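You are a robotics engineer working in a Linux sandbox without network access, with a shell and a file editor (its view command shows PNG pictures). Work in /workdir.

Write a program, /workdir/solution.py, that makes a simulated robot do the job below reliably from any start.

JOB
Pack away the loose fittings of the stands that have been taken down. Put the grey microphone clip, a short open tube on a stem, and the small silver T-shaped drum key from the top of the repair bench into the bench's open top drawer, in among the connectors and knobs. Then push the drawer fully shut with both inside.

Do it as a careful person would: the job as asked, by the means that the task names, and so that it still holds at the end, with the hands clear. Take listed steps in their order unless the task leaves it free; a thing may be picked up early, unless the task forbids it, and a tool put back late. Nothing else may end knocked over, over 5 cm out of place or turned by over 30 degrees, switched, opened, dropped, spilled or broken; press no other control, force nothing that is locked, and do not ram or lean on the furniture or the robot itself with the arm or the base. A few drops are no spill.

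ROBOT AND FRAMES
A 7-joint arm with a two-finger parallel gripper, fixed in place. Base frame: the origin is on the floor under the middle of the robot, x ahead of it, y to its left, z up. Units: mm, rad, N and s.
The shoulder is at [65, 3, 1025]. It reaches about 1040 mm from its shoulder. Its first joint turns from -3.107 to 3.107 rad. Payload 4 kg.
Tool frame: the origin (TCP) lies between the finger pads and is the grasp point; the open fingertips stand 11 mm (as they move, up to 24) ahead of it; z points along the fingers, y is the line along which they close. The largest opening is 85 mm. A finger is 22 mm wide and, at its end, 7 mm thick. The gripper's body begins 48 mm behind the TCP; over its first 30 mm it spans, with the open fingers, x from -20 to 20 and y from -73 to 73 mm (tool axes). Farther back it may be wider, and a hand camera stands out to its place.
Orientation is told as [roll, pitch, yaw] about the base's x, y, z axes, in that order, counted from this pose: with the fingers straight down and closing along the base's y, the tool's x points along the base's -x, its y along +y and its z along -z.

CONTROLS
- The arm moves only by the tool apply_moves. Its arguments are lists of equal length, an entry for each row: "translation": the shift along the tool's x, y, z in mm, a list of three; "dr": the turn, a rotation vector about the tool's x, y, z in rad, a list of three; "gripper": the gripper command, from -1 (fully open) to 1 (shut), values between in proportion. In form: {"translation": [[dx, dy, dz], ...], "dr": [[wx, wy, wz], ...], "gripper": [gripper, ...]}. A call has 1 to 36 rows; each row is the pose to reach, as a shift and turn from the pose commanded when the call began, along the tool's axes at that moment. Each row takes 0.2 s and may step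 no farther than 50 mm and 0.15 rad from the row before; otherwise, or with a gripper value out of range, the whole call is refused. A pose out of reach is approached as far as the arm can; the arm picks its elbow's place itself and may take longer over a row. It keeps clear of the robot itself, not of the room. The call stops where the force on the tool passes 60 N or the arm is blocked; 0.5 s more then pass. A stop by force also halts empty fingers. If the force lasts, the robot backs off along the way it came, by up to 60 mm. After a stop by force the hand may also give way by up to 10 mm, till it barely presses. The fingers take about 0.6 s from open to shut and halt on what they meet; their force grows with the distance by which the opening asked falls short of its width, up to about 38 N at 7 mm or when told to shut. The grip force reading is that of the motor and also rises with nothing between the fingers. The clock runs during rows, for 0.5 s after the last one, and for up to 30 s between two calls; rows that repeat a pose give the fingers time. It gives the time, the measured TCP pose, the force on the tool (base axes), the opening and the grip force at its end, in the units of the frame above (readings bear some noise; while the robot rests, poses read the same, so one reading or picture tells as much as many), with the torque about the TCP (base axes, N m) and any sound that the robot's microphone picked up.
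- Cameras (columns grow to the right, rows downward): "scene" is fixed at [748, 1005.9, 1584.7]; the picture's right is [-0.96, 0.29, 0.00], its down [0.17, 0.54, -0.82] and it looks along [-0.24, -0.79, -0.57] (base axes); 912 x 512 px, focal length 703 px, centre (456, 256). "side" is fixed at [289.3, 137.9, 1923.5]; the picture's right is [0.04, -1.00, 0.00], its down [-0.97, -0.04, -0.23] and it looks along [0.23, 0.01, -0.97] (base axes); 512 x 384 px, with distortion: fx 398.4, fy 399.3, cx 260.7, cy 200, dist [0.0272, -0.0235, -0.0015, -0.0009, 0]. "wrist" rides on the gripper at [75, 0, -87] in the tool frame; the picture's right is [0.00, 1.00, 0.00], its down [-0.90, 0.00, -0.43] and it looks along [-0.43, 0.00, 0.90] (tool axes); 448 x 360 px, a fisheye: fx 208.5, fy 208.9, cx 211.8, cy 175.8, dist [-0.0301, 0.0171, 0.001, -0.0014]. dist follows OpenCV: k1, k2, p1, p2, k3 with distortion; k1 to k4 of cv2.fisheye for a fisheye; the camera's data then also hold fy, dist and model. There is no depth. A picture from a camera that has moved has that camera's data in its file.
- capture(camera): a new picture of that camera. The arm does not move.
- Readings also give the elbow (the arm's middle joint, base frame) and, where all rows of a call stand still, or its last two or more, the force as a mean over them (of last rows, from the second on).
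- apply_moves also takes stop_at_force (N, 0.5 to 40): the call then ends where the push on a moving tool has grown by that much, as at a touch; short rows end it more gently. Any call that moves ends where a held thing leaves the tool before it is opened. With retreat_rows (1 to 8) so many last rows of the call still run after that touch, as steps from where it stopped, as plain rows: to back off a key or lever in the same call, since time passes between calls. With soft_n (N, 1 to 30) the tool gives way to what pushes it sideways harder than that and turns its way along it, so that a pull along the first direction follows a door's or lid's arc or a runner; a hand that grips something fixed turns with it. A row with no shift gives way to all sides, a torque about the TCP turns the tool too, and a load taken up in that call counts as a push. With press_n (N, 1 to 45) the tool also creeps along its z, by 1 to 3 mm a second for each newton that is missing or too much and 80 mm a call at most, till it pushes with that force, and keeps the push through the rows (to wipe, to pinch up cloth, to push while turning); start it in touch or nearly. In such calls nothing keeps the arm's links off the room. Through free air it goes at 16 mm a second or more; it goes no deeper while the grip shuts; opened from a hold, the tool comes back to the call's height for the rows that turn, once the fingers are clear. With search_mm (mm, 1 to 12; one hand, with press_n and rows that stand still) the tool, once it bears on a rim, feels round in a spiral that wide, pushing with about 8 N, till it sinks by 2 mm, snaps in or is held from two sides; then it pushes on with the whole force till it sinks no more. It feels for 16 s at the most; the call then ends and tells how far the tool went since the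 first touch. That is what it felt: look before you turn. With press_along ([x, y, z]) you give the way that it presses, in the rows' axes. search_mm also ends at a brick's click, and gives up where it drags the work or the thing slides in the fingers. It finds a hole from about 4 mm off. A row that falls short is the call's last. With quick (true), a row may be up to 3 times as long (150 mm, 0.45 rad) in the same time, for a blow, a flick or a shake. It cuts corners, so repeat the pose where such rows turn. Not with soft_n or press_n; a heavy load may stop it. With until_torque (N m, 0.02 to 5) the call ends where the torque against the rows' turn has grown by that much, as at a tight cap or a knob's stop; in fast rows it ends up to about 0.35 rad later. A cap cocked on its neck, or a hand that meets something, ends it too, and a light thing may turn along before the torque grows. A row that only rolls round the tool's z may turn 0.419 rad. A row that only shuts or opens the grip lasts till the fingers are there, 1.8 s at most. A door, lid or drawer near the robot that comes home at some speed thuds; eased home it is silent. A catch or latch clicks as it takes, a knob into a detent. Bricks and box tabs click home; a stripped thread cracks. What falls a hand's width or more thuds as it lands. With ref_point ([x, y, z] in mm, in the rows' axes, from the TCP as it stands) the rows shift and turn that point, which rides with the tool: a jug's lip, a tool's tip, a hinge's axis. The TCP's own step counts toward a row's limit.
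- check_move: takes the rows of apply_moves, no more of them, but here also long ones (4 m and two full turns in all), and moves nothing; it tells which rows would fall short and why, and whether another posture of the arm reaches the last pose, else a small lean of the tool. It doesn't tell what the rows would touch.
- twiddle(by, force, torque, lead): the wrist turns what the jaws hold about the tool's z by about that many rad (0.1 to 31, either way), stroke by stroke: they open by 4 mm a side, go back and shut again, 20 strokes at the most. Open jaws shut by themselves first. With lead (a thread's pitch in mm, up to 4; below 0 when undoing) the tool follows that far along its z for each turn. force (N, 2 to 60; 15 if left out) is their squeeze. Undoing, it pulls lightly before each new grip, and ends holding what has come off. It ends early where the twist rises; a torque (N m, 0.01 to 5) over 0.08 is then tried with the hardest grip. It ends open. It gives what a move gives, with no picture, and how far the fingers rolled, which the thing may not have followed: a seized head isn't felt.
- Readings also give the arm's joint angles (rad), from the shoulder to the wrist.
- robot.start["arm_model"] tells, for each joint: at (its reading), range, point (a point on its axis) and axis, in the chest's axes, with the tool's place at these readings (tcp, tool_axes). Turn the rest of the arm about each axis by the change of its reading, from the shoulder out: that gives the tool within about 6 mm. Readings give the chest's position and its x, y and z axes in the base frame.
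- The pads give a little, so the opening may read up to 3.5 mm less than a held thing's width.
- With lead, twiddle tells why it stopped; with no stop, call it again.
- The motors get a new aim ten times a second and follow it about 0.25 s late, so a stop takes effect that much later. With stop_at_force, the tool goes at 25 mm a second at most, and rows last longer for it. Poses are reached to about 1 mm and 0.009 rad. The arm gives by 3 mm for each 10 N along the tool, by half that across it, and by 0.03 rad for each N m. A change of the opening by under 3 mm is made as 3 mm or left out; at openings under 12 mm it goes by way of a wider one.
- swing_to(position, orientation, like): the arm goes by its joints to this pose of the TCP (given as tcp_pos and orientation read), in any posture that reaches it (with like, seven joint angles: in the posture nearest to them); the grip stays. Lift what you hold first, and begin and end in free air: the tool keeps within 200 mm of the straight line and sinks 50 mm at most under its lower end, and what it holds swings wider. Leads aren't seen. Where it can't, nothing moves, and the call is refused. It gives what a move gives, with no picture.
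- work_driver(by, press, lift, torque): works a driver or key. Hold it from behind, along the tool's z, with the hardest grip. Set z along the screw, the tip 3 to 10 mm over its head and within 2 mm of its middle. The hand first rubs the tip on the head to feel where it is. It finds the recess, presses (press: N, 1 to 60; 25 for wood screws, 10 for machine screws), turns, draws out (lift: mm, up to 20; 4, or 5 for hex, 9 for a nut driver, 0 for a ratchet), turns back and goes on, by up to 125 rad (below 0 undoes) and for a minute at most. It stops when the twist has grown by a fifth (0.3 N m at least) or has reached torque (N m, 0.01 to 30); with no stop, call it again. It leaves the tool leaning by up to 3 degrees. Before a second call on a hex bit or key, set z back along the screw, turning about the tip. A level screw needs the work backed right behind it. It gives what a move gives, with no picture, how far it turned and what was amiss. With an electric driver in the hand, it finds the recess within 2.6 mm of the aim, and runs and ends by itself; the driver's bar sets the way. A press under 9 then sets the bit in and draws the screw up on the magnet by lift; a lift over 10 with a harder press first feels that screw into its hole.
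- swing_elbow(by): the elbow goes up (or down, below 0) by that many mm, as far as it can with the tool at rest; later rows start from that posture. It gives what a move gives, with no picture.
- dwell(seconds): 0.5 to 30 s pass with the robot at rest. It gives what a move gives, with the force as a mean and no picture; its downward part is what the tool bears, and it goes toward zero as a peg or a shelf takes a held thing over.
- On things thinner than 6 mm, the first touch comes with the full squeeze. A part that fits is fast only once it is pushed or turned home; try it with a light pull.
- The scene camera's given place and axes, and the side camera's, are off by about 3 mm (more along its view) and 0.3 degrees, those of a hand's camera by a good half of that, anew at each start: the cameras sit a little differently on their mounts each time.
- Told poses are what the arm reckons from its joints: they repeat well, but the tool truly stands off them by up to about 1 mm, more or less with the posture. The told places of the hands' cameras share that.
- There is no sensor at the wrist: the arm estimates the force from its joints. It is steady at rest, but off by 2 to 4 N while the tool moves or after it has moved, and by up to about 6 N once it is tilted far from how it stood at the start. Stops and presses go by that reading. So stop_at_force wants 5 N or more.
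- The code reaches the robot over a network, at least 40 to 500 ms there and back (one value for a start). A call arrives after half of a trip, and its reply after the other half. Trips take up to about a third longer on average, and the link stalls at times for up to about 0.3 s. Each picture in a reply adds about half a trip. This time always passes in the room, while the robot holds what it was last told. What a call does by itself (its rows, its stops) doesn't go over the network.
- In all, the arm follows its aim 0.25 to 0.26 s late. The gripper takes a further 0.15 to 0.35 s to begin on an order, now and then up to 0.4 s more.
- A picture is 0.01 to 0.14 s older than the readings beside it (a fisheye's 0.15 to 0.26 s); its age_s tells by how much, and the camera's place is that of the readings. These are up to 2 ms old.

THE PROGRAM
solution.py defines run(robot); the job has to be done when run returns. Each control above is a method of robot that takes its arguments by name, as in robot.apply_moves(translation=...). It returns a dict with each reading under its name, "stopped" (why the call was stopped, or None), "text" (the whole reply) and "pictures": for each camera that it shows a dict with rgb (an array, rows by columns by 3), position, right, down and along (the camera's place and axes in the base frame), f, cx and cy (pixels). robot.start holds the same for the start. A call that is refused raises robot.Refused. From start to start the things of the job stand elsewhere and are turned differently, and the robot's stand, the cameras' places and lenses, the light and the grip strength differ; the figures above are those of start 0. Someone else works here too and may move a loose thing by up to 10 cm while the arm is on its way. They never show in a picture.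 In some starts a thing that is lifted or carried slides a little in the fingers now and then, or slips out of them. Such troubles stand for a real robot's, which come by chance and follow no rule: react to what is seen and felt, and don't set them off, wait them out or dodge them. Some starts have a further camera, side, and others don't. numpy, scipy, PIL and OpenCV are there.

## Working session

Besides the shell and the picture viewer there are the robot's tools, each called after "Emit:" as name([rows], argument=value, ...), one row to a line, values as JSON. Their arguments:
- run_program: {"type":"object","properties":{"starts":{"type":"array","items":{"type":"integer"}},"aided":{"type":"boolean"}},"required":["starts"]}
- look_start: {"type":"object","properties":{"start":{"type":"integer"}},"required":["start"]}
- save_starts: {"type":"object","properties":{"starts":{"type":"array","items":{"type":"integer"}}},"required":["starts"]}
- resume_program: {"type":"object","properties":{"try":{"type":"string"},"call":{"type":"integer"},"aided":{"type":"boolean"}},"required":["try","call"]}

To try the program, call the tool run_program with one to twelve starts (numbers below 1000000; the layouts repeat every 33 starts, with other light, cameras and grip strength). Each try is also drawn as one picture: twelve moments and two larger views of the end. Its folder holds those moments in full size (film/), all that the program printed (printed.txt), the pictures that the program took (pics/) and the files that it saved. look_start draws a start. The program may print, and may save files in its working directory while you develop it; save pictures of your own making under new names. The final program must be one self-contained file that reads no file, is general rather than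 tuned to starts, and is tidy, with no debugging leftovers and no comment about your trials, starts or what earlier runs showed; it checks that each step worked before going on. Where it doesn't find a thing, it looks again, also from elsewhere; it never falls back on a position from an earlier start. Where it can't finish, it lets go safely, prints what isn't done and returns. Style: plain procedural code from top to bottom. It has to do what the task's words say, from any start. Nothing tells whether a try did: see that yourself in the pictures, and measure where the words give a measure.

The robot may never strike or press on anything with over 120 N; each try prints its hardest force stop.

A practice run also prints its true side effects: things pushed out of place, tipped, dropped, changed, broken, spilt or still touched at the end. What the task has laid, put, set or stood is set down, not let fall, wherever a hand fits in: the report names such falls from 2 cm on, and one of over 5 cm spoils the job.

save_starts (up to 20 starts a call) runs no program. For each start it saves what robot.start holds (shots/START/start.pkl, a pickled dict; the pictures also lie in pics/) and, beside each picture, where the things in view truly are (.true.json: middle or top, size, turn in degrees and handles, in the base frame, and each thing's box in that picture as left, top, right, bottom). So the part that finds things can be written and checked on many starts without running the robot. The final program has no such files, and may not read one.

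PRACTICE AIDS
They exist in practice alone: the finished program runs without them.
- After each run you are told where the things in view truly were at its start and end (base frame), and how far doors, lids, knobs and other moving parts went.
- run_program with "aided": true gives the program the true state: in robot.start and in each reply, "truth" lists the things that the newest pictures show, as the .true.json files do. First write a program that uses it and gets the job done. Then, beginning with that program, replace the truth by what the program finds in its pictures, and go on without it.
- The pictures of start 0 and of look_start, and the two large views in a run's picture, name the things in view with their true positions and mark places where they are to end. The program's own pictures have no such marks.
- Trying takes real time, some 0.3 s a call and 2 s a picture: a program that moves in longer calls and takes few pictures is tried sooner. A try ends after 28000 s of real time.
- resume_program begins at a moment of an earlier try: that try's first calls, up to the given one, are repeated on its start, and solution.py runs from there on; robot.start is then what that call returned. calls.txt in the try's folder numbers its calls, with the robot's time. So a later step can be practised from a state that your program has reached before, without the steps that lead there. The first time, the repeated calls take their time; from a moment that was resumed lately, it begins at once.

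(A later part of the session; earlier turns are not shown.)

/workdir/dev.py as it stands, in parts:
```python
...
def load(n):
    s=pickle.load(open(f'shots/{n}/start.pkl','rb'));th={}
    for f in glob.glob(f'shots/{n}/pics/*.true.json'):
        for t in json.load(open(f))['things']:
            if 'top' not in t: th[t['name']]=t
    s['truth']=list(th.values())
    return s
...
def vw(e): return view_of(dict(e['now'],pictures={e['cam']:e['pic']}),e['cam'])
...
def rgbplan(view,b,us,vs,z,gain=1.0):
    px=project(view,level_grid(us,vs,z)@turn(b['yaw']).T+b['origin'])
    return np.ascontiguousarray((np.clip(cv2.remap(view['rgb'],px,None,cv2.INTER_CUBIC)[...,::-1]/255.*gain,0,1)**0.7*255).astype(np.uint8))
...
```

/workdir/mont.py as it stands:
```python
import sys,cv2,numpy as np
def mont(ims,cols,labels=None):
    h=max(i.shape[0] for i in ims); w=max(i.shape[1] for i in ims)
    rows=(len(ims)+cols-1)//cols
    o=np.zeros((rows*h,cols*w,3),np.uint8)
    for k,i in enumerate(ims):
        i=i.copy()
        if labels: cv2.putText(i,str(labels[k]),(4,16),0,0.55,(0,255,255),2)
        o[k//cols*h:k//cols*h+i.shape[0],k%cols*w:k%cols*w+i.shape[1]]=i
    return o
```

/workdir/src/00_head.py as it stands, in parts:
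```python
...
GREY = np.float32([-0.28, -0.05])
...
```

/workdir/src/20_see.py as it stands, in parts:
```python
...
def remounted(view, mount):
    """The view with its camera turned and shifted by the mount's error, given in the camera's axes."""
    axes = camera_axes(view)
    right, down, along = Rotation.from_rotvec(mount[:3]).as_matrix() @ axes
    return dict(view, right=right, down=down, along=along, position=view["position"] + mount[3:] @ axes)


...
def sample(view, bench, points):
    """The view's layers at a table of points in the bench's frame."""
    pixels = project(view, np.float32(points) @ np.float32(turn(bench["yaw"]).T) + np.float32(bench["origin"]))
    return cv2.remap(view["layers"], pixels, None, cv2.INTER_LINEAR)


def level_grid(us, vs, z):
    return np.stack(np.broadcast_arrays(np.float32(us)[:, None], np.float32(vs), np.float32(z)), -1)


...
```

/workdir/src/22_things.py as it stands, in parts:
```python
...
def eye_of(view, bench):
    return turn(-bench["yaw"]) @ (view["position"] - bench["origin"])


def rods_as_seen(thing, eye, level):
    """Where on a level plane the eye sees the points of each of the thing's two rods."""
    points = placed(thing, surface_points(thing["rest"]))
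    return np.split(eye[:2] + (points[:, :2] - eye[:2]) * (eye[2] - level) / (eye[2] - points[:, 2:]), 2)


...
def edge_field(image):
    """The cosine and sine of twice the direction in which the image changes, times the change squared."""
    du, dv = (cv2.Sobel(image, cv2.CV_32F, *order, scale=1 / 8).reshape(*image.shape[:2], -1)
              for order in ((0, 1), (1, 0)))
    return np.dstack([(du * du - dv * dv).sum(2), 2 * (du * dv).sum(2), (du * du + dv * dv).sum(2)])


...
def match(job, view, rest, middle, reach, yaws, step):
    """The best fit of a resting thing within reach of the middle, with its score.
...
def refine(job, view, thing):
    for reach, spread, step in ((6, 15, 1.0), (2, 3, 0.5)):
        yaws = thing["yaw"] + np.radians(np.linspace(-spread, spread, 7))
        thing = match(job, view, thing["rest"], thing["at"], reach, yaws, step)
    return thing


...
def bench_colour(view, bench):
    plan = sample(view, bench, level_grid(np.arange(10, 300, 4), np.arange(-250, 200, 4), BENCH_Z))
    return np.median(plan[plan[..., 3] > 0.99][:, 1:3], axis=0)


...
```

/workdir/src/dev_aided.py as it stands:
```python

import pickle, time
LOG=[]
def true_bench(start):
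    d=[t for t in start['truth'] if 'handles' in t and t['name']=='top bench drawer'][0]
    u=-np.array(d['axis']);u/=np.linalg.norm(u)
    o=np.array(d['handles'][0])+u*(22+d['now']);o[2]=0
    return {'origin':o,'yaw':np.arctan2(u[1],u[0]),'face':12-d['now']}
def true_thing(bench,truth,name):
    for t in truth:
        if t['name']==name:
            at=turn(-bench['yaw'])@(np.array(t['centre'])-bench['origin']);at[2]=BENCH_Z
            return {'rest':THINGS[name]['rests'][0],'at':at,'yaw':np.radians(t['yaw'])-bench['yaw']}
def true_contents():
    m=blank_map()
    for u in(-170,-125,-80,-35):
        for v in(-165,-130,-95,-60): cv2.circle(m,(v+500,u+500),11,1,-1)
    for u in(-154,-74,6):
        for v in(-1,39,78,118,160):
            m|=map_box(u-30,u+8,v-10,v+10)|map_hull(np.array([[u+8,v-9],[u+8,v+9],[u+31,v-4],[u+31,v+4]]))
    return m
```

```bash
cd /workdir && cat src/40_task.py
```

```text
# ---------------------------------------------------------------- getting to know the place

def aimed_at(job, point, heading, leans, distance=VIEW_DISTANCE):
    """The first pose in reach, of those with these leans in degrees, that points the hand at the point."""
    poses = [unwound(job, shifted(np.r_[point, np.radians([heading, lean])], back=distance)) for lean in leans]
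    return next((pose for pose in poses if in_reach(job, pose)), poses[0])


def overview_pose(job):
    return aimed_at(job, [100, -70, BENCH_Z], 0, (28, 34, 40), 215)


def find_bench(job):
    """Find the bench and its open drawer, and bring the hand over them. Gives the view from there."""
    robot = job["robot"]
    views = [view_of(robot.start, camera) for camera in robot.start["pictures"]]
    ahead = {"origin": np.array([450.0, 0, 0]), "yaw": 0.0}
    half_turn, faces = np.radians(np.arange(-90, 91, 3)), (-390, -110)
    found = fit_bench(views, ahead, 800, 8, half_turn, faces)
    for azimuth in (0.6, 0.0, 1.2, -0.6, -1.2):
        if found["score"] < BENCH_ENOUGH:
            job["bench"] = {"origin": job["arm"]["shoulder"] * [1, 1, 0], "yaw": azimuth}
            swing(job, np.array([380, 0, 1220, 0, 0.5]))
            views += [look(job), view_of(robot.capture(camera="scene"), "scene")]
            found = fit_bench(views, ahead, 800, 8, half_turn, faces)
    for _ in range(3):
        job["bench"] = guess = found
        if found["score"] < BENCH_ENOUGH or not swing(job, overview_pose(job)):
            break
        views.append(look(job))
        job["bench"] = found = fit_bench(views, guess, 200, 6, half_turn, faces)
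        if np.linalg.norm(found["origin"] - guess["origin"]) < 40 and abs(found["yaw"] - guess["yaw"]) < 0.1:
            job["wood"] = bench_colour(views[-1], found)
            return views[-1]
    return None


def drawer_views(job):
    """Look into the drawer from each of the outlooks that the hand gets to."""
    views = {}
    for side, pose in enumerate(job["outlooks"]):
        if move(job, pose) if side - 1 in views else travel(job, pose):
            views[side] = look(job)
    return views


def study_drawer(job, overview):
    """Measure the wrist camera's mount, the bench's exact place and what lies in the drawer."""
    face = job["bench"]["face"]
    job["outlooks"] = [aimed_at(job, [face / 2 - 3, -10, FLOOR_Z + 10], heading, leans) for heading, leans
                       in ((90, (5, 15, 25, 35)), (0, (30, 20, 40)), (-90, (0, -10, -20, -30)))]
    views = drawer_views(job)
    if len(views) < 2:
        return False
    job["mount"] = mount_error([overview, *views.values()], job["bench"])
    job["overview"] = remounted(overview, job["mount"])
    job["drawer"] = views = {side: remounted(view, job["mount"]) for side, view in views.items()}
    job["bench"] = fit_bench([job["overview"], *views.values()], job["bench"], 16, 2,
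                             np.radians(np.arange(-3, 3.1, 0.5)), (face - 12, face + 12))
    job["contents"] = obstacle(contents_map(views.values(), job["bench"]), FLOOR_Z + CONTENTS_HEIGHT, 0)
    return True


# ---------------------------------------------------------------- packing a thing away

def find_on_bench(job, name):
    """The thing and the view that shows it: from over the whole bench, else from nearer and other sides."""
    nearer = [aimed_at(job, [u, v, BENCH_Z], heading, (20, 28, 36, 43), 150)
              for u, v, heading in ((110, -160, 0), (130, -20, 45), (150, 110, 0))]
    for pose in [overview_pose(job)] + nearer:
        if travel(job, pose):
            view = look(job)
            thing = search(job, view, name, BENCH_AREA, BENCH_Z)
            if thing:
                return thing, view
    return None, None


def seen_in_drawer(job, name):
    """Look whether the thing is new in the drawer, and if so, note it as packed."""
    views = drawer_views(job)
    floor = (job["bench"]["face"] + INNER_U, 60, -INNER_V, INNER_V)
    thing = best_of(search(job, dict(view, former=job["drawer"][side]), name, floor, FLOOR_Z)
                    for side, view in views.items() if side in job["drawer"])
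    if thing:
        job["packed"][name], job["drawer"] = thing, views
    return bool(thing)


def drawer_obstacles(job):
    packed = [obstacle(footprint(thing), placed(thing, surface_points(thing["rest"]))[:, 2].max(), 4)
              for thing in job["packed"].values()]
    return furniture(job["bench"]) + [job["contents"]] + packed


def plan_for(job, thing, view, kept=()):
    """A grasp for the thing that the view shows, with its goal in the drawer where there is one,
    if possible outside the room that is kept."""
    options, obstacles = grasp_options(job, thing, clutter(job, view, thing)), drawer_obstacles(job)
    return options and (choose_place(job, thing, options, obstacles, kept)
                        or choose_place(job, thing, options, obstacles) or dict(options[0], poor=True, goal=None))


def room_to_keep(job, name):
    """The room that the things still to come will need in the drawer, as obstacles."""
    kept = []
    for other in THINGS.keys() - job["packed"].keys() - {name}:
        thing = search(job, job["overview"], other, BENCH_AREA, BENCH_Z)
        plan = thing and plan_for(job, thing, job["overview"])
        if plan and plan["goal"]:
            hand = hand_at(pose_on(job, plan["goal"], plan["local"]), hand_points(plan["width"] + 6))
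            room = map_hull(hand[hand[:, 2] < FLOOR_Z + 75]) | footprint(plan["goal"])
            kept.append(obstacle(room, UNDERSIDE_Z, 15))
    return kept


def take_aim(job, name, thing, view, kept):
    """Bring the open hand over the thing, until a close look finds it where the plan has it."""
    for _ in range(4):
        plan = plan_for(job, thing, view, kept)
        if not plan or not travel(job, shifted(pose_on(job, thing, plan["local"]), back=STAND_OFF)):
            return None
        view = look(job)
        seen = (search(job, view, name, around(thing, 35), BENCH_Z)
                or search(job, view, name, around(thing, 105), BENCH_Z) or refine(job, view, thing))
        if seen["score"] < 0.7 * THINGS[name]["enough"]:
            return None
        period = np.radians(RESTS[seen["rest"]]["period"])
        turned = (seen["yaw"] - thing["yaw"] + period / 2) % period - period / 2
        if seen["rest"] == thing["rest"] and np.linalg.norm(seen["at"] - thing["at"]) < 8 and abs(turned) < 0.2:
            return dict(plan, thing=dict(seen, yaw=thing["yaw"] + turned))
        thing = seen
    return None


def holding(job, plan):
    return abs(job["now"]["width"] - plan["width"]) < 4.5


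def take_hold(job, plan):
    """Lower the open fingers around the thing, and shut them on it."""
    grasp = pose_on(job, plan["thing"], plan["local"])
    job["opening"] = plan["opening"]
    if not (move(job, shifted(grasp, back=30), step=15)
            and move(job, shifted(grasp, back=4), step=6, stop_at_force=9)):
        return False
    move(job, grasp, step=2, stop_at_force=9)
    set_opening(job, 0)
    return holding(job, plan)


def lift(job, plan, choosy):
    """Lift the thing. If choosy, it doesn't count where the thing has slid toward the fingertips."""
    gripped = look(job)
    if not move(job, carried(plan["thing"], pose_on(job, plan["thing"], plan["local"])), step=15):
        return False
    sunk = slide(job["bench"], plan["thing"], gripped, look(job))
    return holding(job, plan) and not (choosy and sunk > plan["depth"] / 3)


def lower(job, z):
    """Straight down to the height z, or to a touch. An early stop counts as one only if it comes again."""
    heights = [np.inf, hand_pose(job)[2]]
    while heights[-2] - heights[-1] > 1.5 and heights[-1] > z + 3:
        move(job, shifted(hand_pose(job), z=z - 3 - heights[-1]), step=1.5, stop_at_force=6)
        heights.append(hand_pose(job)[2])


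def draw_nearer(job, plan, obstacles):
    """Move the thing, just clear of the bench, to a handier place. False if there is none."""
    pose = handier_pose(job, plan, obstacles)
    if pose is None:
        return False
    if take_hold(job, plan):
        move(job, shifted(hand_pose(job), z=6), shifted(pose, z=6), step=8, stop_at_force=12)
        lower(job, pose[2])
    let_go(job)
    return True


def put_in_drawer(job, plan):
    """Carry the thing over its place in the drawer, and lower it till it touches."""
    pose = pose_on(job, plan["goal"], plan["local"])
    if not (move(job, carried(plan["goal"], pose), shifted(pose, z=36), step=35) and holding(job, plan)):
        return False
    move(job, shifted(pose, z=14), step=4, stop_at_force=7)
    lower(job, pose[2])
    return True


def gripping(job):
    """Whether the fingers are shut on something, once they have come to rest."""
    if job["opening"] > 0:
        return False
    set_opening(job, 0)
    return job["now"]["width"] > 3


def put_back(job, plan):
    """Take what the fingers still hold back over its place on the bench, and lower it."""
    here, above = hand_pose(job), carried(plan["thing"], pose_on(job, plan["thing"], plan["local"]))
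    if np.linalg.norm((here - above)[:2]) > 8:
        move(job, shifted(here, z=above[2] - here[2]), above)
    lower(job, FLOOR_Z)


def let_go(job):
    """Open the fingers a little and take the hand straight up; they open fully with the next move."""
    set_opening(job, max(job["opening"], job["now"]["width"] + 7))
    move(job, shifted(hand_pose(job), z=40), step=10)
    rise(job)
    job["opening"] = FULL_OPENING


def pack(job, name):
    """Get the thing from the bench into the drawer, beginning anew whenever it is moved or lost."""
    kept = room_to_keep(job, name)
    for attempt in range(9):
        thing, view = find_on_bench(job, name)
        if not thing:
            return seen_in_drawer(job, name)
        plan = take_aim(job, name, thing, view, kept)
        if not plan:
            continue
        choosy = attempt < 5 or not plan["goal"]
        if choosy and plan["poor"] and draw_nearer(job, plan, clutter(job, view, thing)) or not plan["goal"]:
            continue
        delivered = take_hold(job, plan) and lift(job, plan, choosy) and put_in_drawer(job, plan)
        if not delivered and gripping(job):
            put_back(job, plan)
        elif not delivered:
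            print(f"The {name} isn't in the fingers; looking for it again.")
        let_go(job)
        if delivered and seen_in_drawer(job, name):
            return True
    return False


# ---------------------------------------------------------------- shutting the drawer

def pushing_pose(face, lean):
    """The pose in which the side of the shut fingers lies on the handle of a drawer at this place."""
    contact = hand_axes(0, lean) @ [11 + HANDLE_RADIUS, 0, 8]
    return np.r_[np.array([face + HANDLE_U, 0, HANDLE_Z]) - contact, 0, lean]


def shut_drawer(job):
    """Push the drawer home by its handle, until the handle is felt and seen to stand at the shut place."""
    face = job["bench"]["face"]
    for lean in np.radians([35, 30, 25]):
        ready, home = shifted(pushing_pose(face, lean), u=-30), pushing_pose(SHUT_FACE_U, lean)
        if in_reach(job, shifted(ready, z=TRAVEL_Z - ready[2]), ready, shifted(home, u=8)):
            break
    job["opening"] = 0
    if not (travel(job, shifted(ready, z=80)) and move(job, ready, step=12, stop_at_force=12)):
        return False
    for _ in range(3):
        if move(job, shifted(home, u=-15), step=5, stop_at_force=30):
            move(job, shifted(home, u=8), step=2, stop_at_force=20)
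        short = home[0] - hand_pose(job)[0]
        move(job, shifted(hand_pose(job), u=-35))
        handle = handle_place(look(job), job["bench"])
        if short < 5 and handle is not None and handle > SHUT_FACE_U + HANDLE_U - 6:
            return True
    return False


# ---------------------------------------------------------------- the job

def run(robot):
    job = {"robot": robot, "now": robot.start, "arm": arm_measures(robot.start), "opening": FULL_OPENING,
           "mount": np.zeros(6), "packed": {}}
    shut = False
    try:
        overview = find_bench(job)
        if overview and study_drawer(job, overview):
            shut = all(pack(job, name) for name in THINGS) and shut_drawer(job)
        else:
            print("The bench with its open drawer wasn't found.")
    except robot.Refused as refusal:
        print(f"The robot refused a call: {refusal}")
    if gripping(job):
        lower(job, FLOOR_Z)
        let_go(job)
    rise(job)
    for name in THINGS:
        if name not in job["packed"]:
            print(f"Not done: the {name} wasn't seen to be in the drawer.")
    if shut:
        print("Done: the clip and the key are in the drawer, and it is shut.")
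    else:
        print("Not done: the drawer wasn't seen to be shut.")
```

```bash
cd /workdir && cat dev.py showlog.py tr.sh summ2.py src/dev_wrap.py src/dev_far.py; ls runs | tail -30; ./tr.sh 019_start3331 '.' 200 | head -80
```

```text
import pickle,glob,json,time,sys
from mont import mont
for f in sorted(glob.glob('src/[0-9]*.py')): exec(compile(open(f).read(),f,'exec'))
exec(open('src/dev_aided.py').read())
DBG=[]
np.set_printoptions(precision=1,suppress=True,linewidth=200)
def load(n):
    s=pickle.load(open(f'shots/{n}/start.pkl','rb'));th={}
    for f in glob.glob(f'shots/{n}/pics/*.true.json'):
        for t in json.load(open(f))['things']:
            if 'top' not in t: th[t['name']]=t
    s['truth']=list(th.values())
    return s
SHOTS=sorted(int(d.split('/')[1]) for d in glob.glob('shots/*'))
def vw(e): return view_of(dict(e['now'],pictures={e['cam']:e['pic']}),e['cam'])
def berr(b,t): return np.r_[(turn(-t['yaw'])@(b['origin']-t['origin']))[:2],np.degrees(wrap(b['yaw']-t['yaw'])),b['face']-t['face']]
def rgbplan(view,b,us,vs,z,gain=1.0):
    px=project(view,level_grid(us,vs,z)@turn(b['yaw']).T+b['origin'])
    return np.ascontiguousarray((np.clip(cv2.remap(view['rgb'],px,None,cv2.INTER_CUBIC)[...,::-1]/255.*gain,0,1)**0.7*255).astype(np.uint8))
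def terr(f,t,per): 
    d=np.degrees(f['yaw']-t['yaw']);return np.r_[(f['at']-t['at'])[:2],(d+per/2)%per-per/2]
from lib import *
import sys
L=pickle.load(open(sys.argv[1]+'/log.pkl','rb'))
sel=eval(sys.argv[2]) if len(sys.argv)>2 else range(len(L))
ims=[cv2.resize(np.clip(L[i]['pic']['rgb'][...,::-1]*1.25,0,255).astype(np.uint8),(448,360)) for i in sel]
cv2.imwrite('v/a.png',mont(ims,4,['%d %s'%(i,L[i]['tag']) for i in sel]))
#!/bin/bash
# tr.sh RUN FROM_PATTERN : compact trace
sed -n "/$2/,\$p" runs/$1/out.txt | sed "s/stopped in row \([0-9]*\): \(.\{22\}\).*/stop \1 \2/; s/microphone //g; s/drum //g; s/ ([0-9.]*s)//; s/{rest /{/g; s/, score/ s/g; s/ F \[/ [/; s/  */ /g" | cut -c1-${3:-170}
import sys,re,glob
for r in sorted(sum([glob.glob(a) for a in sys.argv[1:]],[])):
    L=open(r+'/out.txt').read().split('\n');out=[];last=None
    for i,l in enumerate(L):
        m=re.search(r'search (microphone clip|drum key) -> (None|\{rest (.*?), at \[(.*?)\], yaw .*score ([-\d.]+))',l)
        if m:
            z=m.group(4) and m.group(4).split()
            out.append('-' if not z else ('d' if z[2].startswith('724') else m.group(1)[0].replace('d','K').replace('m','C'))+m.group(5)[1:]+('' if m.group(3) in('clip standing','key lying') else '('+m.group(3)+')'))
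        m=re.search(r'take_aim (microphone clip|drum key) -> \{width (\d+).*room ([-\d.]+), thing.*?\[(.*?)\]',l)
        if m: out.append('| w%s @%s room%.0f'%(m.group(2),','.join('%.0f'%float(x) for x in m.group(4).split()[:2]),float(m.group(3))))
        if 'take_aim' in l and '-> None' in l: out.append('AIM-NONE')
        m=re.search(r'#\d+ t(\d+) \[(.*?)\] \[(.*?)\] F \[(.*?)\] w ([\d.]+)(.*)',l)
        if m:
            last=([float(x) for x in m.group(2).split()],m.group(3).split(),float(m.group(5)))
            if 'left the tool' in l: out.append('LOST at %s'%last[0])
            elif 'stopped' in l and 'as much as was asked' not in l: out.append('STOP '+m.group(6)[:80])
            if 'click' in l: out.append('click u%.0f F%s'%(last[0][0],m.group(4).split(',')[0]))
        if 'slide ->' in l and l.split()[2]!='0': out.append('SLIDE'+l.split()[2])
        if 'draw_nearer ->' in l: out.append('DRAWN')
        if l.strip().startswith('lift -> False'): out.append('LIFT-FAIL')
        if 'pick_up ->' in l or 'take_hold ->' in l: out.append('L%s'%last[1][1]+('' if 'True' in l else ' PICK-FAIL w%.1f'%last[2]))
        if 'put_back ->' in l: out.append('PUTBACK')
        if 'handle_place' in l: out.append('h'+l.split()[2])
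        if 'bench error' in l: out.append(l[12:].replace(' ',''). split(']')[0]+']')
    print(r[5:],' '.join(out))


# ---- development wrapper: logs everything, uses the truth only to report errors
import pickle, time
_LOG=[];_OUT=open('out.txt','w');_S={'truth':{}, 'depth':0}
def _pr(*a): print(*a,file=_OUT,flush=True)
def _fmt(x):
    if isinstance(x,dict):
        if 'layers' in x: return 'view'
        return '{'+', '.join('%s %s'%(k,_fmt(v)) for k,v in x.items() if k not in('local',))+'}'
    if isinstance(x,(tuple,list)): return '['+', '.join(_fmt(v) for v in x)+']'
    if isinstance(x,np.ndarray): return np.array2string(x,precision=3 if x.shape==(6,) else 1,suppress_small=True).replace('  ',' ') if x.size<9 else 'arr'
    if isinstance(x,(float,np.floating)): return '%.2f'%x
    return str(x)
_SKIP=('t','tcp_pos','orientation','contact_force','mean force','wrist_torque','width','grasp_force','joint angles','elbow','chest position','chest axes','joints allow')
class _Robot:
    def __init__(s,r): s.r=r;s.start=r.start;s.Refused=r.Refused;s.n=0
    def __getattr__(s,k):
        def f(**kw):
            r=getattr(s.r,k)(**kw);s.n+=1;job=_S['job']
            if k=='capture':
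                for t in r.get('truth') or []: _S['truth'][t['name']]=t
                _LOG.append({'tag':'/'.join(_S['stack']),'cam':kw['camera'],'pic':r['pictures'][kw['camera']],'truth':r.get('truth'),'now':{a:b for a,b in job['now'].items() if a not in('pictures','truth','arm_model')},'bench':dict(job['bench']),'mount':job['mount'],'wood':job.get('wood'),'call':s.n})
                _pr('    pic',len(_LOG)-1,[(t['name'][-4:],_fmt(turn(-job['bench']['yaw'])@(np.array(t['centre'])-job['bench']['origin'])),round(t['yaw']-np.degrees(job['bench']['yaw'])),t.get('tilt')) for t in r.get('truth') or [] if t['name'] in THINGS])
            elif k!='dwell' and 'tcp_pos' in r:
                p=hand_pose(dict(job,now=r));ex=[l for l in r['text'].split('\n') if not l.startswith(_SKIP[1:]) and not l.startswith('t:')]
                _pr('    #%d t%.0f'%(s.n,r['t']),_fmt(p[:3]),np.round(np.degrees(p[3:])).astype(int),'F',r['contact_force'],'w',r['width'],r['stopped'] or '',*ex)
            return r
        return f
_S['stack']=[]
def _trace(name):
    f=globals()[name]
    def g(*a,**k):
        if a and isinstance(a[0],dict) and 'robot' in a[0]: _S['job']=a[0]
        _S['stack'].append(name);t0=time.process_time()
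        r=f(*a,**k)
        _S['stack'].pop();_pr(' '*len(_S['stack'])+name,*[x for x in a if isinstance(x,str)],'->',_fmt(r)[:330],'(%.1fs)'%(time.process_time()-t0))
        return r
    globals()[name]=g
for _n in _TRACED: _trace(_n)
_run=run
def run(robot):
    pickle.dump(dict(robot.start),open('start.pkl','wb'))
    try: _run(_Robot(robot))
    finally:
        pickle.dump(_LOG,open('log.pkl','wb'))
        d=[t for t in robot.start.get('truth') or [] if 'handles' in t and t['name']=='top bench drawer']
        if d:
            u=-np.array(d[0]['axis']);u/=np.linalg.norm(u);o=(np.array(d[0]['handles'][0])+u*(22+d[0]['now']))*[1,1,0];b=_S['job']['bench']
            _pr('bench error',_fmt(turn(-b['yaw'])@(b['origin']-o)),'%.1f'%np.degrees(b['yaw']-np.arctan2(u[1],u[0])),b['face'])

def true_bench(start):
    d=[t for t in start['truth'] if 'handles' in t and t['name']=='top bench drawer'][0]
    u=-np.array(d['axis']);u/=np.linalg.norm(u)
    o=np.array(d['handles'][0])+u*(22+d['now']);o[2]=0
    return {'origin':o,'yaw':np.arctan2(u[1],u[0]),'face':12-d['now']}
_run2=run
def run(robot):
    job={"robot":robot,"now":robot.start,"arm":arm_measures(robot.start),"opening":85.0,"mount":np.zeros(6),"packed":{}}
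    job['bench']=b=true_bench(robot.start);known={}
    def truth(name):
        for t in robot.capture(camera='wrist')['truth']: known[t['name']]=t
        t=known[name];at=turn(-b['yaw'])@(np.array(t['centre'])-b['origin']);at[2]=BENCH_Z
        return {'rest':THINGS[name]['rests'][0],'at':at,'yaw':np.radians(t['yaw'])-b['yaw']}
    swing(job,overview_pose(job))
    name=max(THINGS,key=lambda n:truth(n)['at'][0])
    for _ in range(4):
        t=truth(name);found=None
        for u in range(275,150,-10):
            at=np.array([u,-25.,900]);p=to_base(b,np.r_[at,0,0])[0]-job['arm']['shoulder'];az=np.arctan2(p[1],p[0])-b['yaw']
            for lean,grip,side in product((56,50),RESTS[t['rest']]['grips'],(1,-1)):
                local=grip_pose(grip,side,np.radians(lean));g=pose_on(job,t,local)
                goal=dict(t,at=at,yaw=az-np.radians(41)-local[3]);g2=pose_on(job,goal,local)
                if not found and abs(g[3]-az)<1 and in_reach(job,shifted(g,back=75),g,shifted(g,z=42),shifted(g2,z=42),g2): found=(grip,local,g,g2)
        if not found: break
        grip,local,g,g2=found
        travel(job,shifted(g,back=75))
        if np.linalg.norm(truth(name)['at']-t['at'])>3: continue
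        ok=_TAKE(job,{'thing':t,'local':local,'opening':grip[4]+20,'width':grip[4]}) and move(job,shifted(g,z=14),shifted(g2,z=14),shifted(g2,z=8),step=15)
        if ok: _LOWER(job,g2[2])
        _LET(job)
        _pr('PREMOVE',name,ok,grip[4],np.degrees(g2[3:]),truth(name))
        if ok: break
    s=robot.start
    robot.swing_to(position=list(s['tcp_pos']),orientation=list(s['orientation']),like=list(s['joint angles']))
    robot.apply_moves(translation=[[0,0,0]]*4,dr=[[0,0,0]]*4,gripper=[-1]*4)
    _run2(robot)
016_start3321
016_start3322
016_start3323
016_start3324
016_start3325
017_start3305
017_start3313
017_start3320
017_start3322
017_start3323
017_start3324
018_start3320
018_start3322
018_start3326
018_start3327
018_start3328
018_start3329
018_start3330
018_start3331
018_start3332
018_start3353
018_start3355
018_start3388
019_start3305
019_start3308
019_start3327
019_start3331
019_start3332
019_start3388
020_start3308
PREMOVE key True 46 [-24.01789355 50. ] {'rest': 'key lying', 'at': array([277., -26., 900.]), 'yaw': np.float64(1.1519173063162575)}
 fit_bench -> {origin [618. 264. 0.], yaw 0.00, face -240 s 77.87}
 #1 t79 [ -1.1 -70.7 1089.7] [ 0 28] [-2.6, 1.8, 0.1] w 84.7 
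 pic 0 [('clip', '[ 94. -106. 931.]', -62, 0), (' key', '[279. -10. 905.]', 66, 7)]
 fit_bench -> {origin [618. 270. 0.], yaw 0.00, face -234 s 94.74}
find_bench -> view
 #4 t94 [-119.9 -26.5 922.7] [90 5] [-0.9, 0.9, -0.2] w 84.7 
 pic 1 [('clip', '[ 94. -112. 931.]', -62, 0), (' key', '[279. -16. 905.]', 66, 7)]
 #7 t100 [-214.3 -10. 898.7] [ 0 30] [-3.0, 0.8, 0.8] w 84.7 
 pic 2 [('clip', '[ 94. -112. 931.]', -62, 0), (' key', '[279. -16. 905.]', 66, 7)]
 #10 t106 [-119.8 -8.9 923.9] [-90 0] [-1.0, 1.1, 0.9] w 84.7 
 pic 3 [('clip', '[ 94. -112. 931.]', -62, 0), (' key', '[279. -16. 905.]', 66, 7)]
 drawer_views -> {0 view, 1 view, 2 view}
 mount_error -> [ 0.004 -0.001 -0.001 0.524 -0.756 -0.981]
 fit_bench -> {origin [620. 280. 0.], yaw 0.00, face -238 s 77.28}
study_drawer -> True
 search key -> None
 room_to_keep clip -> []
 #13 t123 [-121.9 -19.3 1010.7] [-90 0] [-1.1, 0.8, -0.9] w 84.7 
 #14 t128 [ -1.3 -69.8 1090. ] [ 0 28] [-2.4, 0.7, -0.6] w 84.7 
 #15 t129 [ -1.1 -70. 1089.6] [ 0 28] [-2.6, 0.7, -0.5] w 84.7 
 pic 4 [('clip', '[ 92. -122. 931.]', -62, 0), (' key', '[277. -26. 905.]', 66, 7)]
 search clip -> {clip standing, at [ 94. -122.5 900. ], yaw 2.06 s 0.55}
 find_on_bench clip -> [{clip standing, at [ 94. -122.5 900. ], yaw 2.06 s 0.55}, view]
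 #18 t143 [ 81.9 -129.3 1024.9] [28 10] [-0.4, 1.5, 0.0] w 84.7 
 pic 5 [('clip', '[ 92. -122. 931.]', -62, 0), (' key', '[277. -26. 905.]', 66, 7)]
 search clip -> {clip standing, at [ 93. -122.5 900. ], yaw 2.06 s 0.56}
 take_aim clip -> {width 32, opening 56, depth 18.50, poor False s 13.31, goal {clip standing, at [-102. -31. 724.], yaw 0.00}, room 13.20, thing {clip standing, at [ 93. -122.5 900. ], yaw 2.06 s 0.5
 #21 t147 [ 87.2 -125.9 981.4] [28 10] [0.0, -0.2, -0.5] w 56.1 
 #22 t149 [ 91.3 -123.2 956.3] [28 10] [-2.1, -0.3, 0.1] w 56.1 
 #23 t151 [ 92.5 -123.3 951.9] [28 10] [-2.2, 1.0, -0.1] w 56.1 
 #24 t153 [ 92.4 -123.2 952. ] [28 10] [-2.2, 0.9, 0.0] w 32.3 
 take_hold -> True
 pic 6 [('clip', '[ 92. -123. 931.]', -63, 0), (' key', '[277. -26. 905.]', 66, 7)]
 #27 t157 [ 91.8 -123. 994.3] [28 10] [-2.0, 0.2, -1.4] w 32.3 
 pic 7 [('clip', '[ 92. -123. 972.]', -62, 0), (' key', '[277. -26. 905.]', 66, 7)]
 slide -> 0
 lift -> True
 #30 t165 [-101.9 -30. 812.2] [-90 10] [-1.2, 0.8, 0.6] w 32.3 
 #31 t168 [-102.3 -29.4 790.3] [-90 10] [-0.2, 2.2, -0.2] w 32.3 
 #32 t171 [-102. -29.5 776.1] [-90 10] [-1.6, -0.6, 1.6] w 32.3 stop 13 the force on the tool 
 lower -> None
 put_in_drawer -> True
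 #33 t173 [-102. -29.5 776.1] [-90 10] [-1.7, -0.4, 1.0] w 38.8 
 #34 t175 [-101.8 -29.1 816.2] [-90 10] [-1.9, 0.4, 0.0] w 38.8 
 #35 t178 [-102.7 -28.9 1010.4] [-90 10] [-1.4, 1.0, -0.9] w 38.8 
 let_go -> None
 #36 t183 [-116.7 -27.4 1009.3] [59 6] [-0.9, -0.1, -0.3] w 85.3 
 #37 t186 [-119.6 -26.1 922.9] [90 5] [-1.1, 0.7, -0.7] w 85.3 
 pic 8 [('clip', '[-102. -30. 755.]', 180, 0), (' key', '[277. -26. 905.]', 66, 7)]
 #40 t192 [-215.4 -8.9 898.1] [ 0 30] [-3.6, 0.8, 1.1] w 85.3 
 pic 9 [('clip', '[-102. -30. 755.]', 180, 0), (' key', '[277. -26. 905.]', 66, 7)]
 #43 t197 [-120.3 -10.7 924.8] [-90 0] [-2.5, 1.8, -0.4] w 85.3 
 pic 10 [('clip', '[-102. -30. 755.]', 180, 0), (' key', '[277. -26. 905.]', 66, 7)]
 drawer_views -> {0 view, 1 view, 2 view}
 search clip -> {clip standing, at [-101.5 -29.5 724. ], yaw 0.00 s 0.67}
 search clip -> {clip standing, at [-101. -30.5 724. ], yaw -0.05 s 0.80}
 search clip -> {clip standing, at [-101. -26. 724.], yaw 3.07 s 0.59}
 seen_in_drawer clip -> True
pack clip -> True
 room_to_keep key -> []
 #46 t224 [-121. -11.1 1010.9] [-90 0] [-0.9, 1.4, -1.6] w 85.3 
 #47 t229 [ -1.5 -69.6 1090. ] [ 0 28] [-1.4, 0.8, 0.7] w 85.3 
 #48 t230 [ -0.2 -70.3 1089.6] [ 0 28] [-1.9, 0.8, 0.9] w 85.3 
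 pic 11 [('clip', '[-102. -30. 755.]', 180, 0), (' key', '[277. -26. 905.]', 66, 7)]
 search key -> None
 #51 t236 [ 58.7 -160.6 1040.6] [ 0 20] [-1.1, 1.9, 1.0] w 85.3 
 pic 12 [('clip', '[-102. -30. 755.]', 180, 0), (' key', '[277. -26. 905.]', 66, 7)]
 search key -> None
 #54 t243 [ 93.3 -56. 1040.4] [45 20] [-2.9, -0.9, -0.1] w 85.3 
 pic 13 [('clip', '[-102. -30. 755.]', 180, 0), (' key', '[277. -26. 905.]', 66, 7)]
 search key -> None
 #57 t250 [ 79.3 110.5 1032.6] [ 0 28] [-1.6, 0.0, -0.3] w 85.3 
 pic 14 [('clip', '[-102. -30. 755.]', 180, 0), (' key', '[277. -26. 905.]', 66, 7)]
 search key -> None
 find_on_bench key -> [None, None]
 #60 t258 [-118.9 -26.7 922.5] [90 5] [-0.8, 0.7, -0.1] w 85.3 
 pic 15 [('clip', '[-102. -30. 755.]', 180, 0), (' key', '[277. -26. 905.]', 66, 7)]
 #63 t264 [-214.5 -10.6 898.7] [ 0 30] [-1.9, -0.2, 0.1] w 85.3 
 pic 16 [('clip', '[-102. -30. 755.]', 180, 0), (' key', '[277. -26. 905.]', 66, 7)]
```

```bash
cd /workdir && cat > t_b.py <<'E'
exec(open('dev.py').read())
L=pickle.load(open('runs/019_start3331/log.pkl','rb'))
ims=[];labs=[]
for i in (11,12,13,14):
    e=L[i];view=remounted(vw(e),e['mount']);job={'bench':e['bench'],'wood':e['wood']}
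    t={'rest':'key lying','at':np.array([277.,-26,900]),'yaw':np.radians(66)}
    f=match(job,view,'key lying',t['at'],36,np.radians(np.arange(0,360,15)),1.5);g=refine(job,view,t)
    print(i,f,g,eye_of(view,e['bench']))
    ims.append(rgbplan(view,e['bench'],277-np.arange(-70,70,0.33),-26-np.arange(-70,70,0.33),905,1.2));labs.append(str(i))
    ims.append(cv2.resize(view['rgb'][...,::-1],(425,425)));labs.append(str(i))
cv2.imwrite('v/a.png',mont(ims,4,labs))
E
timeout 300 python3 -u t_b.py
```

```text
11 {'rest': 'key lying', 'at': array([278.5, -27.5, 900. ]), 'yaw': np.float64(1.0471975511965976), 'score': np.float32(0.097070456)} {'rest': 'key lying', 'at': array([279., -27., 900.]), 'yaw': np.float64(1.1519173063162575), 'score': np.float32(0.08230923)} [  26.4  -71.6 1203.3]
12 {'rest': 'key lying', 'at': array([277. , -27.5, 900. ]), 'yaw': np.float64(1.0471975511965976), 'score': np.float32(0.13321814)} {'rest': 'key lying', 'at': array([277.5, -28. , 900. ]), 'yaw': np.float64(1.0821041362364845), 'score': np.float32(0.11642437)} [ 100.6 -161.7 1150.2]
13 {'rest': 'key lying', 'at': array([278.5, -27.5, 900. ]), 'yaw': np.float64(1.0471975511965976), 'score': np.float32(0.18107429)} {'rest': 'key lying', 'at': array([278.5, -28.5, 900. ]), 'yaw': np.float64(1.0821041362364845), 'score': np.float32(0.13576882)} [ 124.   -27.2 1149.6]
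14 {'rest': 'key lying', 'at': array([278.5, -29. , 900. ]), 'yaw': np.float64(1.0471975511965976), 'score': np.float32(0.13988033)} {'rest': 'key lying', 'at': array([279.5, -29. , 900. ]), 'yaw': np.float64(1.0821041362364845), 'score': np.float32(0.12904884)} [ 106.3  109.7 1146.7]
```

View /workdir/v/a.png

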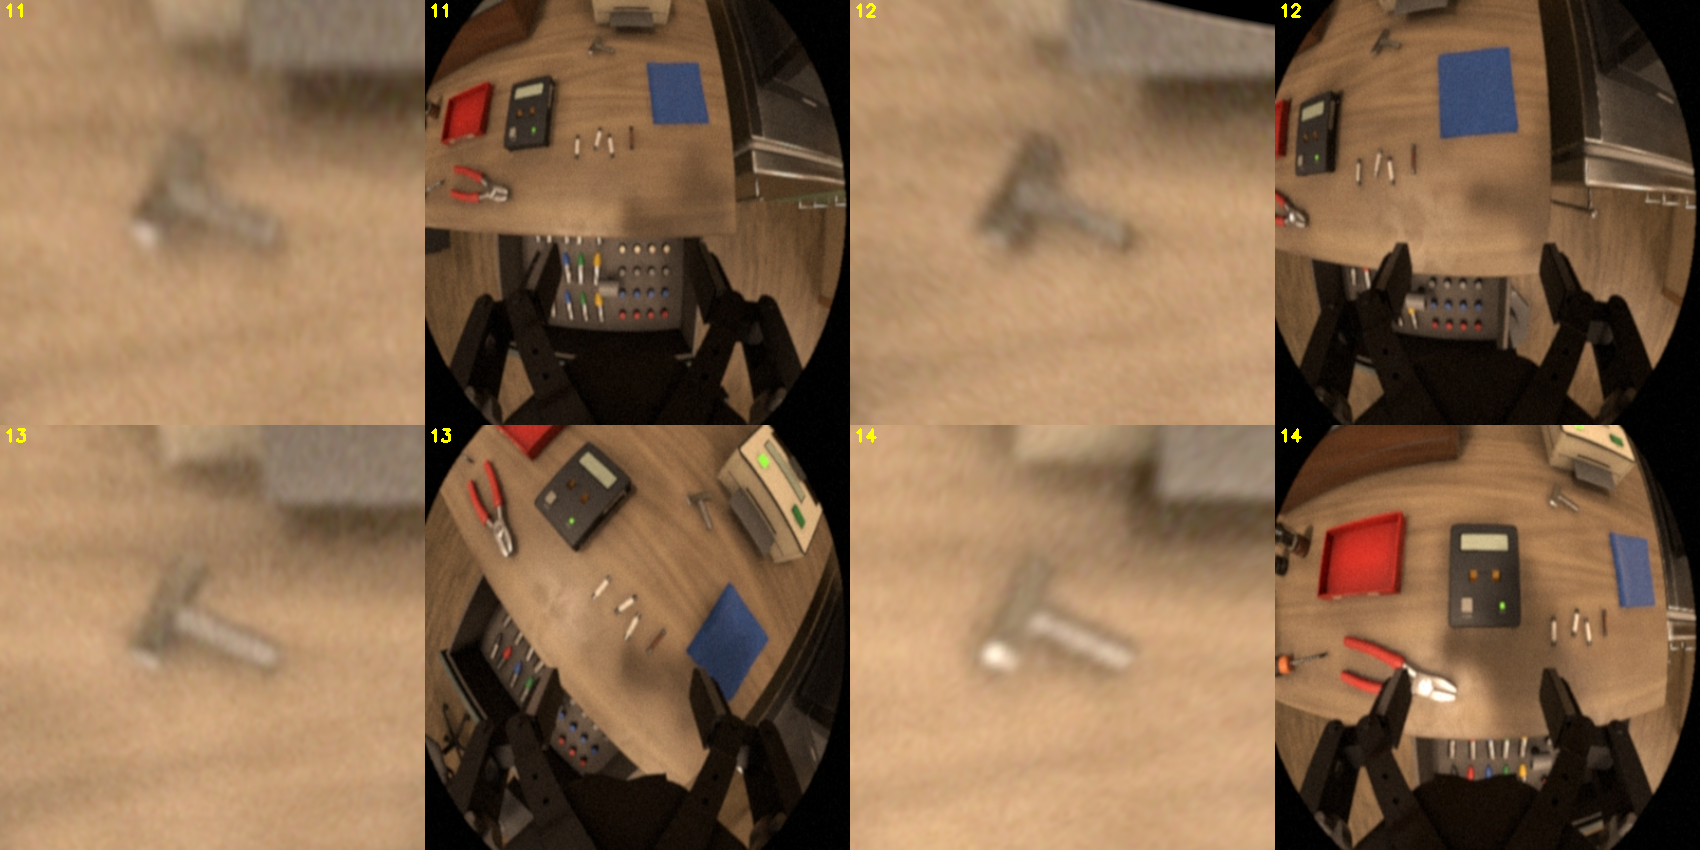

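```bash
cd /workdir && cat t_det.py | head -60; ls runs | wc -l; du -sh runs; for r in runs/*; do [ -f $r/log.pkl ] && echo -n "$r "; done | sed 's/runs\///g; s/start//g'
```

```text
exec(open('dev.py').read())
for r in sorted(glob.glob('runs/00[68]*/log.pkl'))[int(sys.argv[1])::2]:
    L=pickle.load(open(r,'rb'));b=L[0]['bench'];job={'bench':b,'wood':wood_of(vw(L[0]),b)}
    for name in THINGS:
        rest=THINGS[name][0];per=RESTS[rest]['period'];line=r[9:19]+' '+name[-4:]
        for e in L:
            t=true_thing(b,e['truth'] or [],name)
            if not t: continue
            if e['tag']=='survey':
                t0=time.time();F=search(job,vw(e),rest,(-10,330,-270,220),900.)
                oth=[f['score'] for f in F if np.linalg.norm(f['at']-t['at'])>20]
                line+=' S %s %.2f/%.2f %.1fs'%(terr(F[0],t,per),F[0]['score'],max(oth,default=0),time.time()-t0)
            if e['tag'] in('standoff '+name,'grasp '+name):
                f=refine(job,vw(e),match(job,vw(e),rest,t['at']+[3,-2,0],20,np.radians(np.arange(0,per,15)),1.5))
                line+=' | %s %.2f'%(terr(f,t,per),f['score'])
        print(line)
78
1.7G	runs
003_0 004_0 006_0 006_1 008_1335 008_2669 008_3303 008_5284 008_6606 008_9910 009_3315 009_4307 009_7271 010_7271 011_3302 011_3305 011_3307 011_3308 011_3309 011_3312 011_3313 011_3314 011_3316 011_3317 011_3318 011_3319 014_3305 014_3313 014_3317 014_3318 015_3305 015_3313 015_3317 015_3318 016_3305 016_3313 016_3314 016_3319 016_3320 016_3321 016_3322 016_3323 016_3324 016_3325 018_3320 018_3322 018_3326 018_3327 018_3328 018_3329 018_3330 018_3331 018_3332 018_3353 018_3355 018_3388 019_3305 019_3308 019_3327 019_3331 019_3332 019_3388 
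```

```bash
cd /workdir && cat src/dev_aided.py; python3 - <<'E'
import pickle,glob,collections
for r in ('runs/008*','runs/012*','runs/016*'):
    for f in glob.glob(r+'/log.pkl')[:1]:
        L=pickle.load(open(f,'rb'));print(f,L[0].keys(),collections.Counter(e['tag'] for e in L))
E
```

```text
import pickle, time
LOG=[]
def true_bench(start):
    d=[t for t in start['truth'] if 'handles' in t and t['name']=='top bench drawer'][0]
    u=-np.array(d['axis']);u/=np.linalg.norm(u)
    o=np.array(d['handles'][0])+u*(22+d['now']);o[2]=0
    return {'origin':o,'yaw':np.arctan2(u[1],u[0]),'face':12-d['now']}
def true_thing(bench,truth,name):
    for t in truth:
        if t['name']==name:
            at=turn(-bench['yaw'])@(np.array(t['centre'])-bench['origin']);at[2]=BENCH_Z
            return {'rest':THINGS[name]['rests'][0],'at':at,'yaw':np.radians(t['yaw'])-bench['yaw']}
def true_contents():
    m=blank_map()
    for u in(-170,-125,-80,-35):
        for v in(-165,-130,-95,-60): cv2.circle(m,(v+500,u+500),11,1,-1)
    for u in(-154,-74,6):
        for v in(-1,39,78,118,160):
            m|=map_box(u-30,u+8,v-10,v+10)|map_hull(np.array([[u+8,v-9],[u+8,v+9],[u+31,v-4],[u+31,v+4]]))
    return m
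runs/008_start2669/log.pkl dict_keys(['tag', 'cam', 'pic', 'truth', 'now', 'bench']) Counter({'survey': 1, 'drawer': 1, 'standoff microphone clip': 1, 'grasp microphone clip': 1, 'lift microphone clip': 1, 'hover microphone clip': 1, 'placed microphone clip': 1, 'drawer after microphone clip': 1, 'survey2': 1, 'standoff drum key': 1, 'grasp drum key': 1, 'lift drum key': 1, 'hover drum key': 1, 'placed drum key': 1, 'drawer after drum key': 1, 'push0': 1, 'shut': 1, 'end': 1})
runs/016_start3305/log.pkl dict_keys(['tag', 'cam', 'pic', 'truth', 'now', 'bench', 'mount', 'wood', 'call']) Counter({'pack/seen_in_drawer/drawer_views': 6, 'pack/pick_up': 4, 'study_drawer/drawer_views': 3, 'pack/find_on_bench': 2, 'pack/take_aim': 2, 'find_bench': 1, 'shut_drawer': 1})
```

```bash
cd /workdir && cat > t_feat.py <<'E'
exec(open('dev.py').read())
cv2.setNumThreads(1)
step=1.5;rest='key lying'
def clues2(plan,wood):
    seen=cv2.erode(np.float32(plan[...,3]>0.99),np.ones((3,3)))
    out=[]
    for w,blur,fl in (([1,2,1],0,0.02),([1,2,1],0,0.01),([0.5,2,1],1,0.008)):
        im=plan[...,:3]*np.float32(w)
        if blur: im=cv2.GaussianBlur(im,(0,0),blur)
        f=edge_field(im);f/=f[...,2:]+(fl*step)**2;out+=cv2.split(f)
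    tint=np.minimum(np.linalg.norm(plan[...,1:3]-wood-GREY,axis=2)/np.linalg.norm(GREY),1.5)
    floor=(cv2.medianBlur(np.uint8(np.clip(plan[...,:3]*35+50,0,255)),41)-49.5)/35
    d=np.linalg.norm((plan[...,:3]-floor)*[1,2,1],axis=2)
    odd=d*d/(d*d+0.15**2)
    return np.float32([*out,tint,np.minimum(tint,1),odd,seen])*seen
def masks(thing,eye,level):
    half=int(42/step);shape=np.zeros((2*half+1,2*half+1),np.uint8)
    for flat in rods_as_seen(thing,eye,level):
        corners=np.rint(16*((flat-thing['at'][:2])/step+half))[:,::-1].astype(np.int32)
        cv2.fillConvexPoly(shape,cv2.convexHull(corners),255,cv2.LINE_8,4)
    field=edge_field(cv2.GaussianBlur(shape/np.float32(255),(0,0),0.9));field/=field[...,2].sum()
    inner=np.float32(cv2.distanceTransform(shape,cv2.DIST_L2,3)*step>3)
    D=cv2.distanceTransform(255-shape,cv2.DIST_L2,3)*step
    ring=np.float32(abs(D-7)<3);ring2=np.float32(abs(D-10)<3)
    return np.float32([field[...,0],field[...,1],field[...,2],inner/inner.sum(),ring/ring.sum(),ring2/ring2.sum()])
NAMES=['e0','r0','q0','e1','r1','q1','e2','r2','q2','ti','tr','t1i','t1r','oi','or','oq','sight']
def feats(view,bench,wood,middle,reach):
    level=905;count=int(reach/step);eye=eye_of(view,bench);half=count+int(42/step);line=np.arange(-half,half+1)*step
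    C=clues2(sample(view,bench,level_grid(middle[0]+line,middle[1]+line,level)),wood)
    if not C[-1].any(): return []
    size=[fft.next_fast_len(len(line),real=True)]*2;S=fft.rfft2(C,size);F=[]
    for yaw in np.radians(np.arange(0,360,15)):
        M=fft.rfft2(masks({'rest':rest,'at':middle,'yaw':yaw},eye,level),size).conj()
        P=[]
        for k in (0,3,6): P+=[S[k]*M[0]+S[k+1]*M[1],S[k+2]*M[4],S[k+2]*M[5]]
        P+=[S[9]*M[3],S[9]*M[4],S[10]*M[3],S[10]*M[4],S[11]*M[3],S[11]*M[4],S[11]*M[5],S[12]*M[2]]
        F.append(fft.irfft2(np.array(P),size)[:,:2*count+1,:2*count+1])
    F=np.array(F);F[:,:-1]/=np.maximum(F[:,-1:],0.8)
    f=dict(zip(NAMES,F.transpose(1,0,2,3)));out=[]
    for s in (f['e0']-0.5*f['r0']-0.1*f['ti'],f['oi']-f['or'],f['t1r']-f['t1i'],f['e2']-0.3*f['q2'],f['e0']-0.5*f['q0']+0.3*(f['t1r']-f['t1i'])+0.3*(f['oi']-f['or']),f['e1']-0.3*f['r1']+0.3*(f['t1r']-f['t1i'])):
        y,r,c=np.unravel_index(s.argmax(),s.shape)
        out.append(np.r_[middle[0]+(r-count)*step,middle[1]+(c-count)*step,y*15,F[y,:,r,c]])
    return out
R=[];runs=sorted(glob.glob('runs/0[01]*/log.pkl'))[int(sys.argv[1])::2]
for r in runs:
    L=pickle.load(open(r,'rb'));b=L[-1]['bench'];known=None;n=0
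    for i,e in enumerate(L):
        tag=e['tag'].split('/')[-1]
        if tag not in('survey','survey2','find_bench','find_on_bench','take_aim','standoff drum key') or e['cam']!='wrist': continue
        t=true_thing(b,e['truth'] or [],'drum key')
        if not t: continue
        view=remounted(vw(e),L[-1].get('mount',np.zeros(6)));wood=L[-1].get('wood');wood=bench_colour(vw(L[0]),b) if wood is None else wood
        c=[]
        for u in np.arange(-10,330,70)+35:
            for v in np.arange(-270,220,70)+35: c+=feats(view,b,wood,np.array([u,v,900.]),36)
        R.append({'run':r[5:-8],'i':i,'tag':tag,'true':np.r_[t['at'][:2],np.degrees(t['yaw'])],'eye':eye_of(view,b),'c':np.float32(c)})
    print(r,len(R),flush=True)
    pickle.dump(R,open('v/feat%s.pkl'%sys.argv[1],'wb'))
E
(timeout 560 python3 -u t_feat.py 0 > a.txt 2>&1 &  timeout 560 python3 -u t_feat.py 1 > b.txt 2>&1; wait); tail -n2 a.txt b.txt
```

```text
==> a.txt <==
                                  ~~~~~^^^^^^^^^
KeyError: 'bench'

==> b.txt <==
                                  ~~~~~^^^^^^^^^
TypeError: tuple indices must be integers or slices, not str
```

```bash
cd /workdir && sed -i "s|runs=sorted(glob.glob('runs/0\[01\]\*/log.pkl'))|runs=sorted(glob.glob('runs/0[01]*/log.pkl'))[4:]|" t_feat.py && sed -i "s|    L=pickle.load(open(r,'rb'));b=L\[-1\]\['bench'\]|    L=pickle.load(open(r,'rb'))\n    if not L or not isinstance(L[-1],dict) or 'bench' not in L[-1] or 'tag' not in L[-1]: continue\n    b=L[-1]['bench']|" t_feat.py && (OMP_NUM_THREADS=1 timeout 570 python3 -u t_feat.py 0 > a.txt 2>&1 &  OMP_NUM_THREADS=1 timeout 570 python3 -u t_feat.py 1 > b.txt 2>&1; wait); tail -n2 a.txt b.txt
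```

```text
==> a.txt <==
runs/019_start3327/log.pkl 134
runs/019_start3332/log.pkl 139

==> b.txt <==
runs/019_start3331/log.pkl 145
runs/019_start3388/log.pkl 152
```

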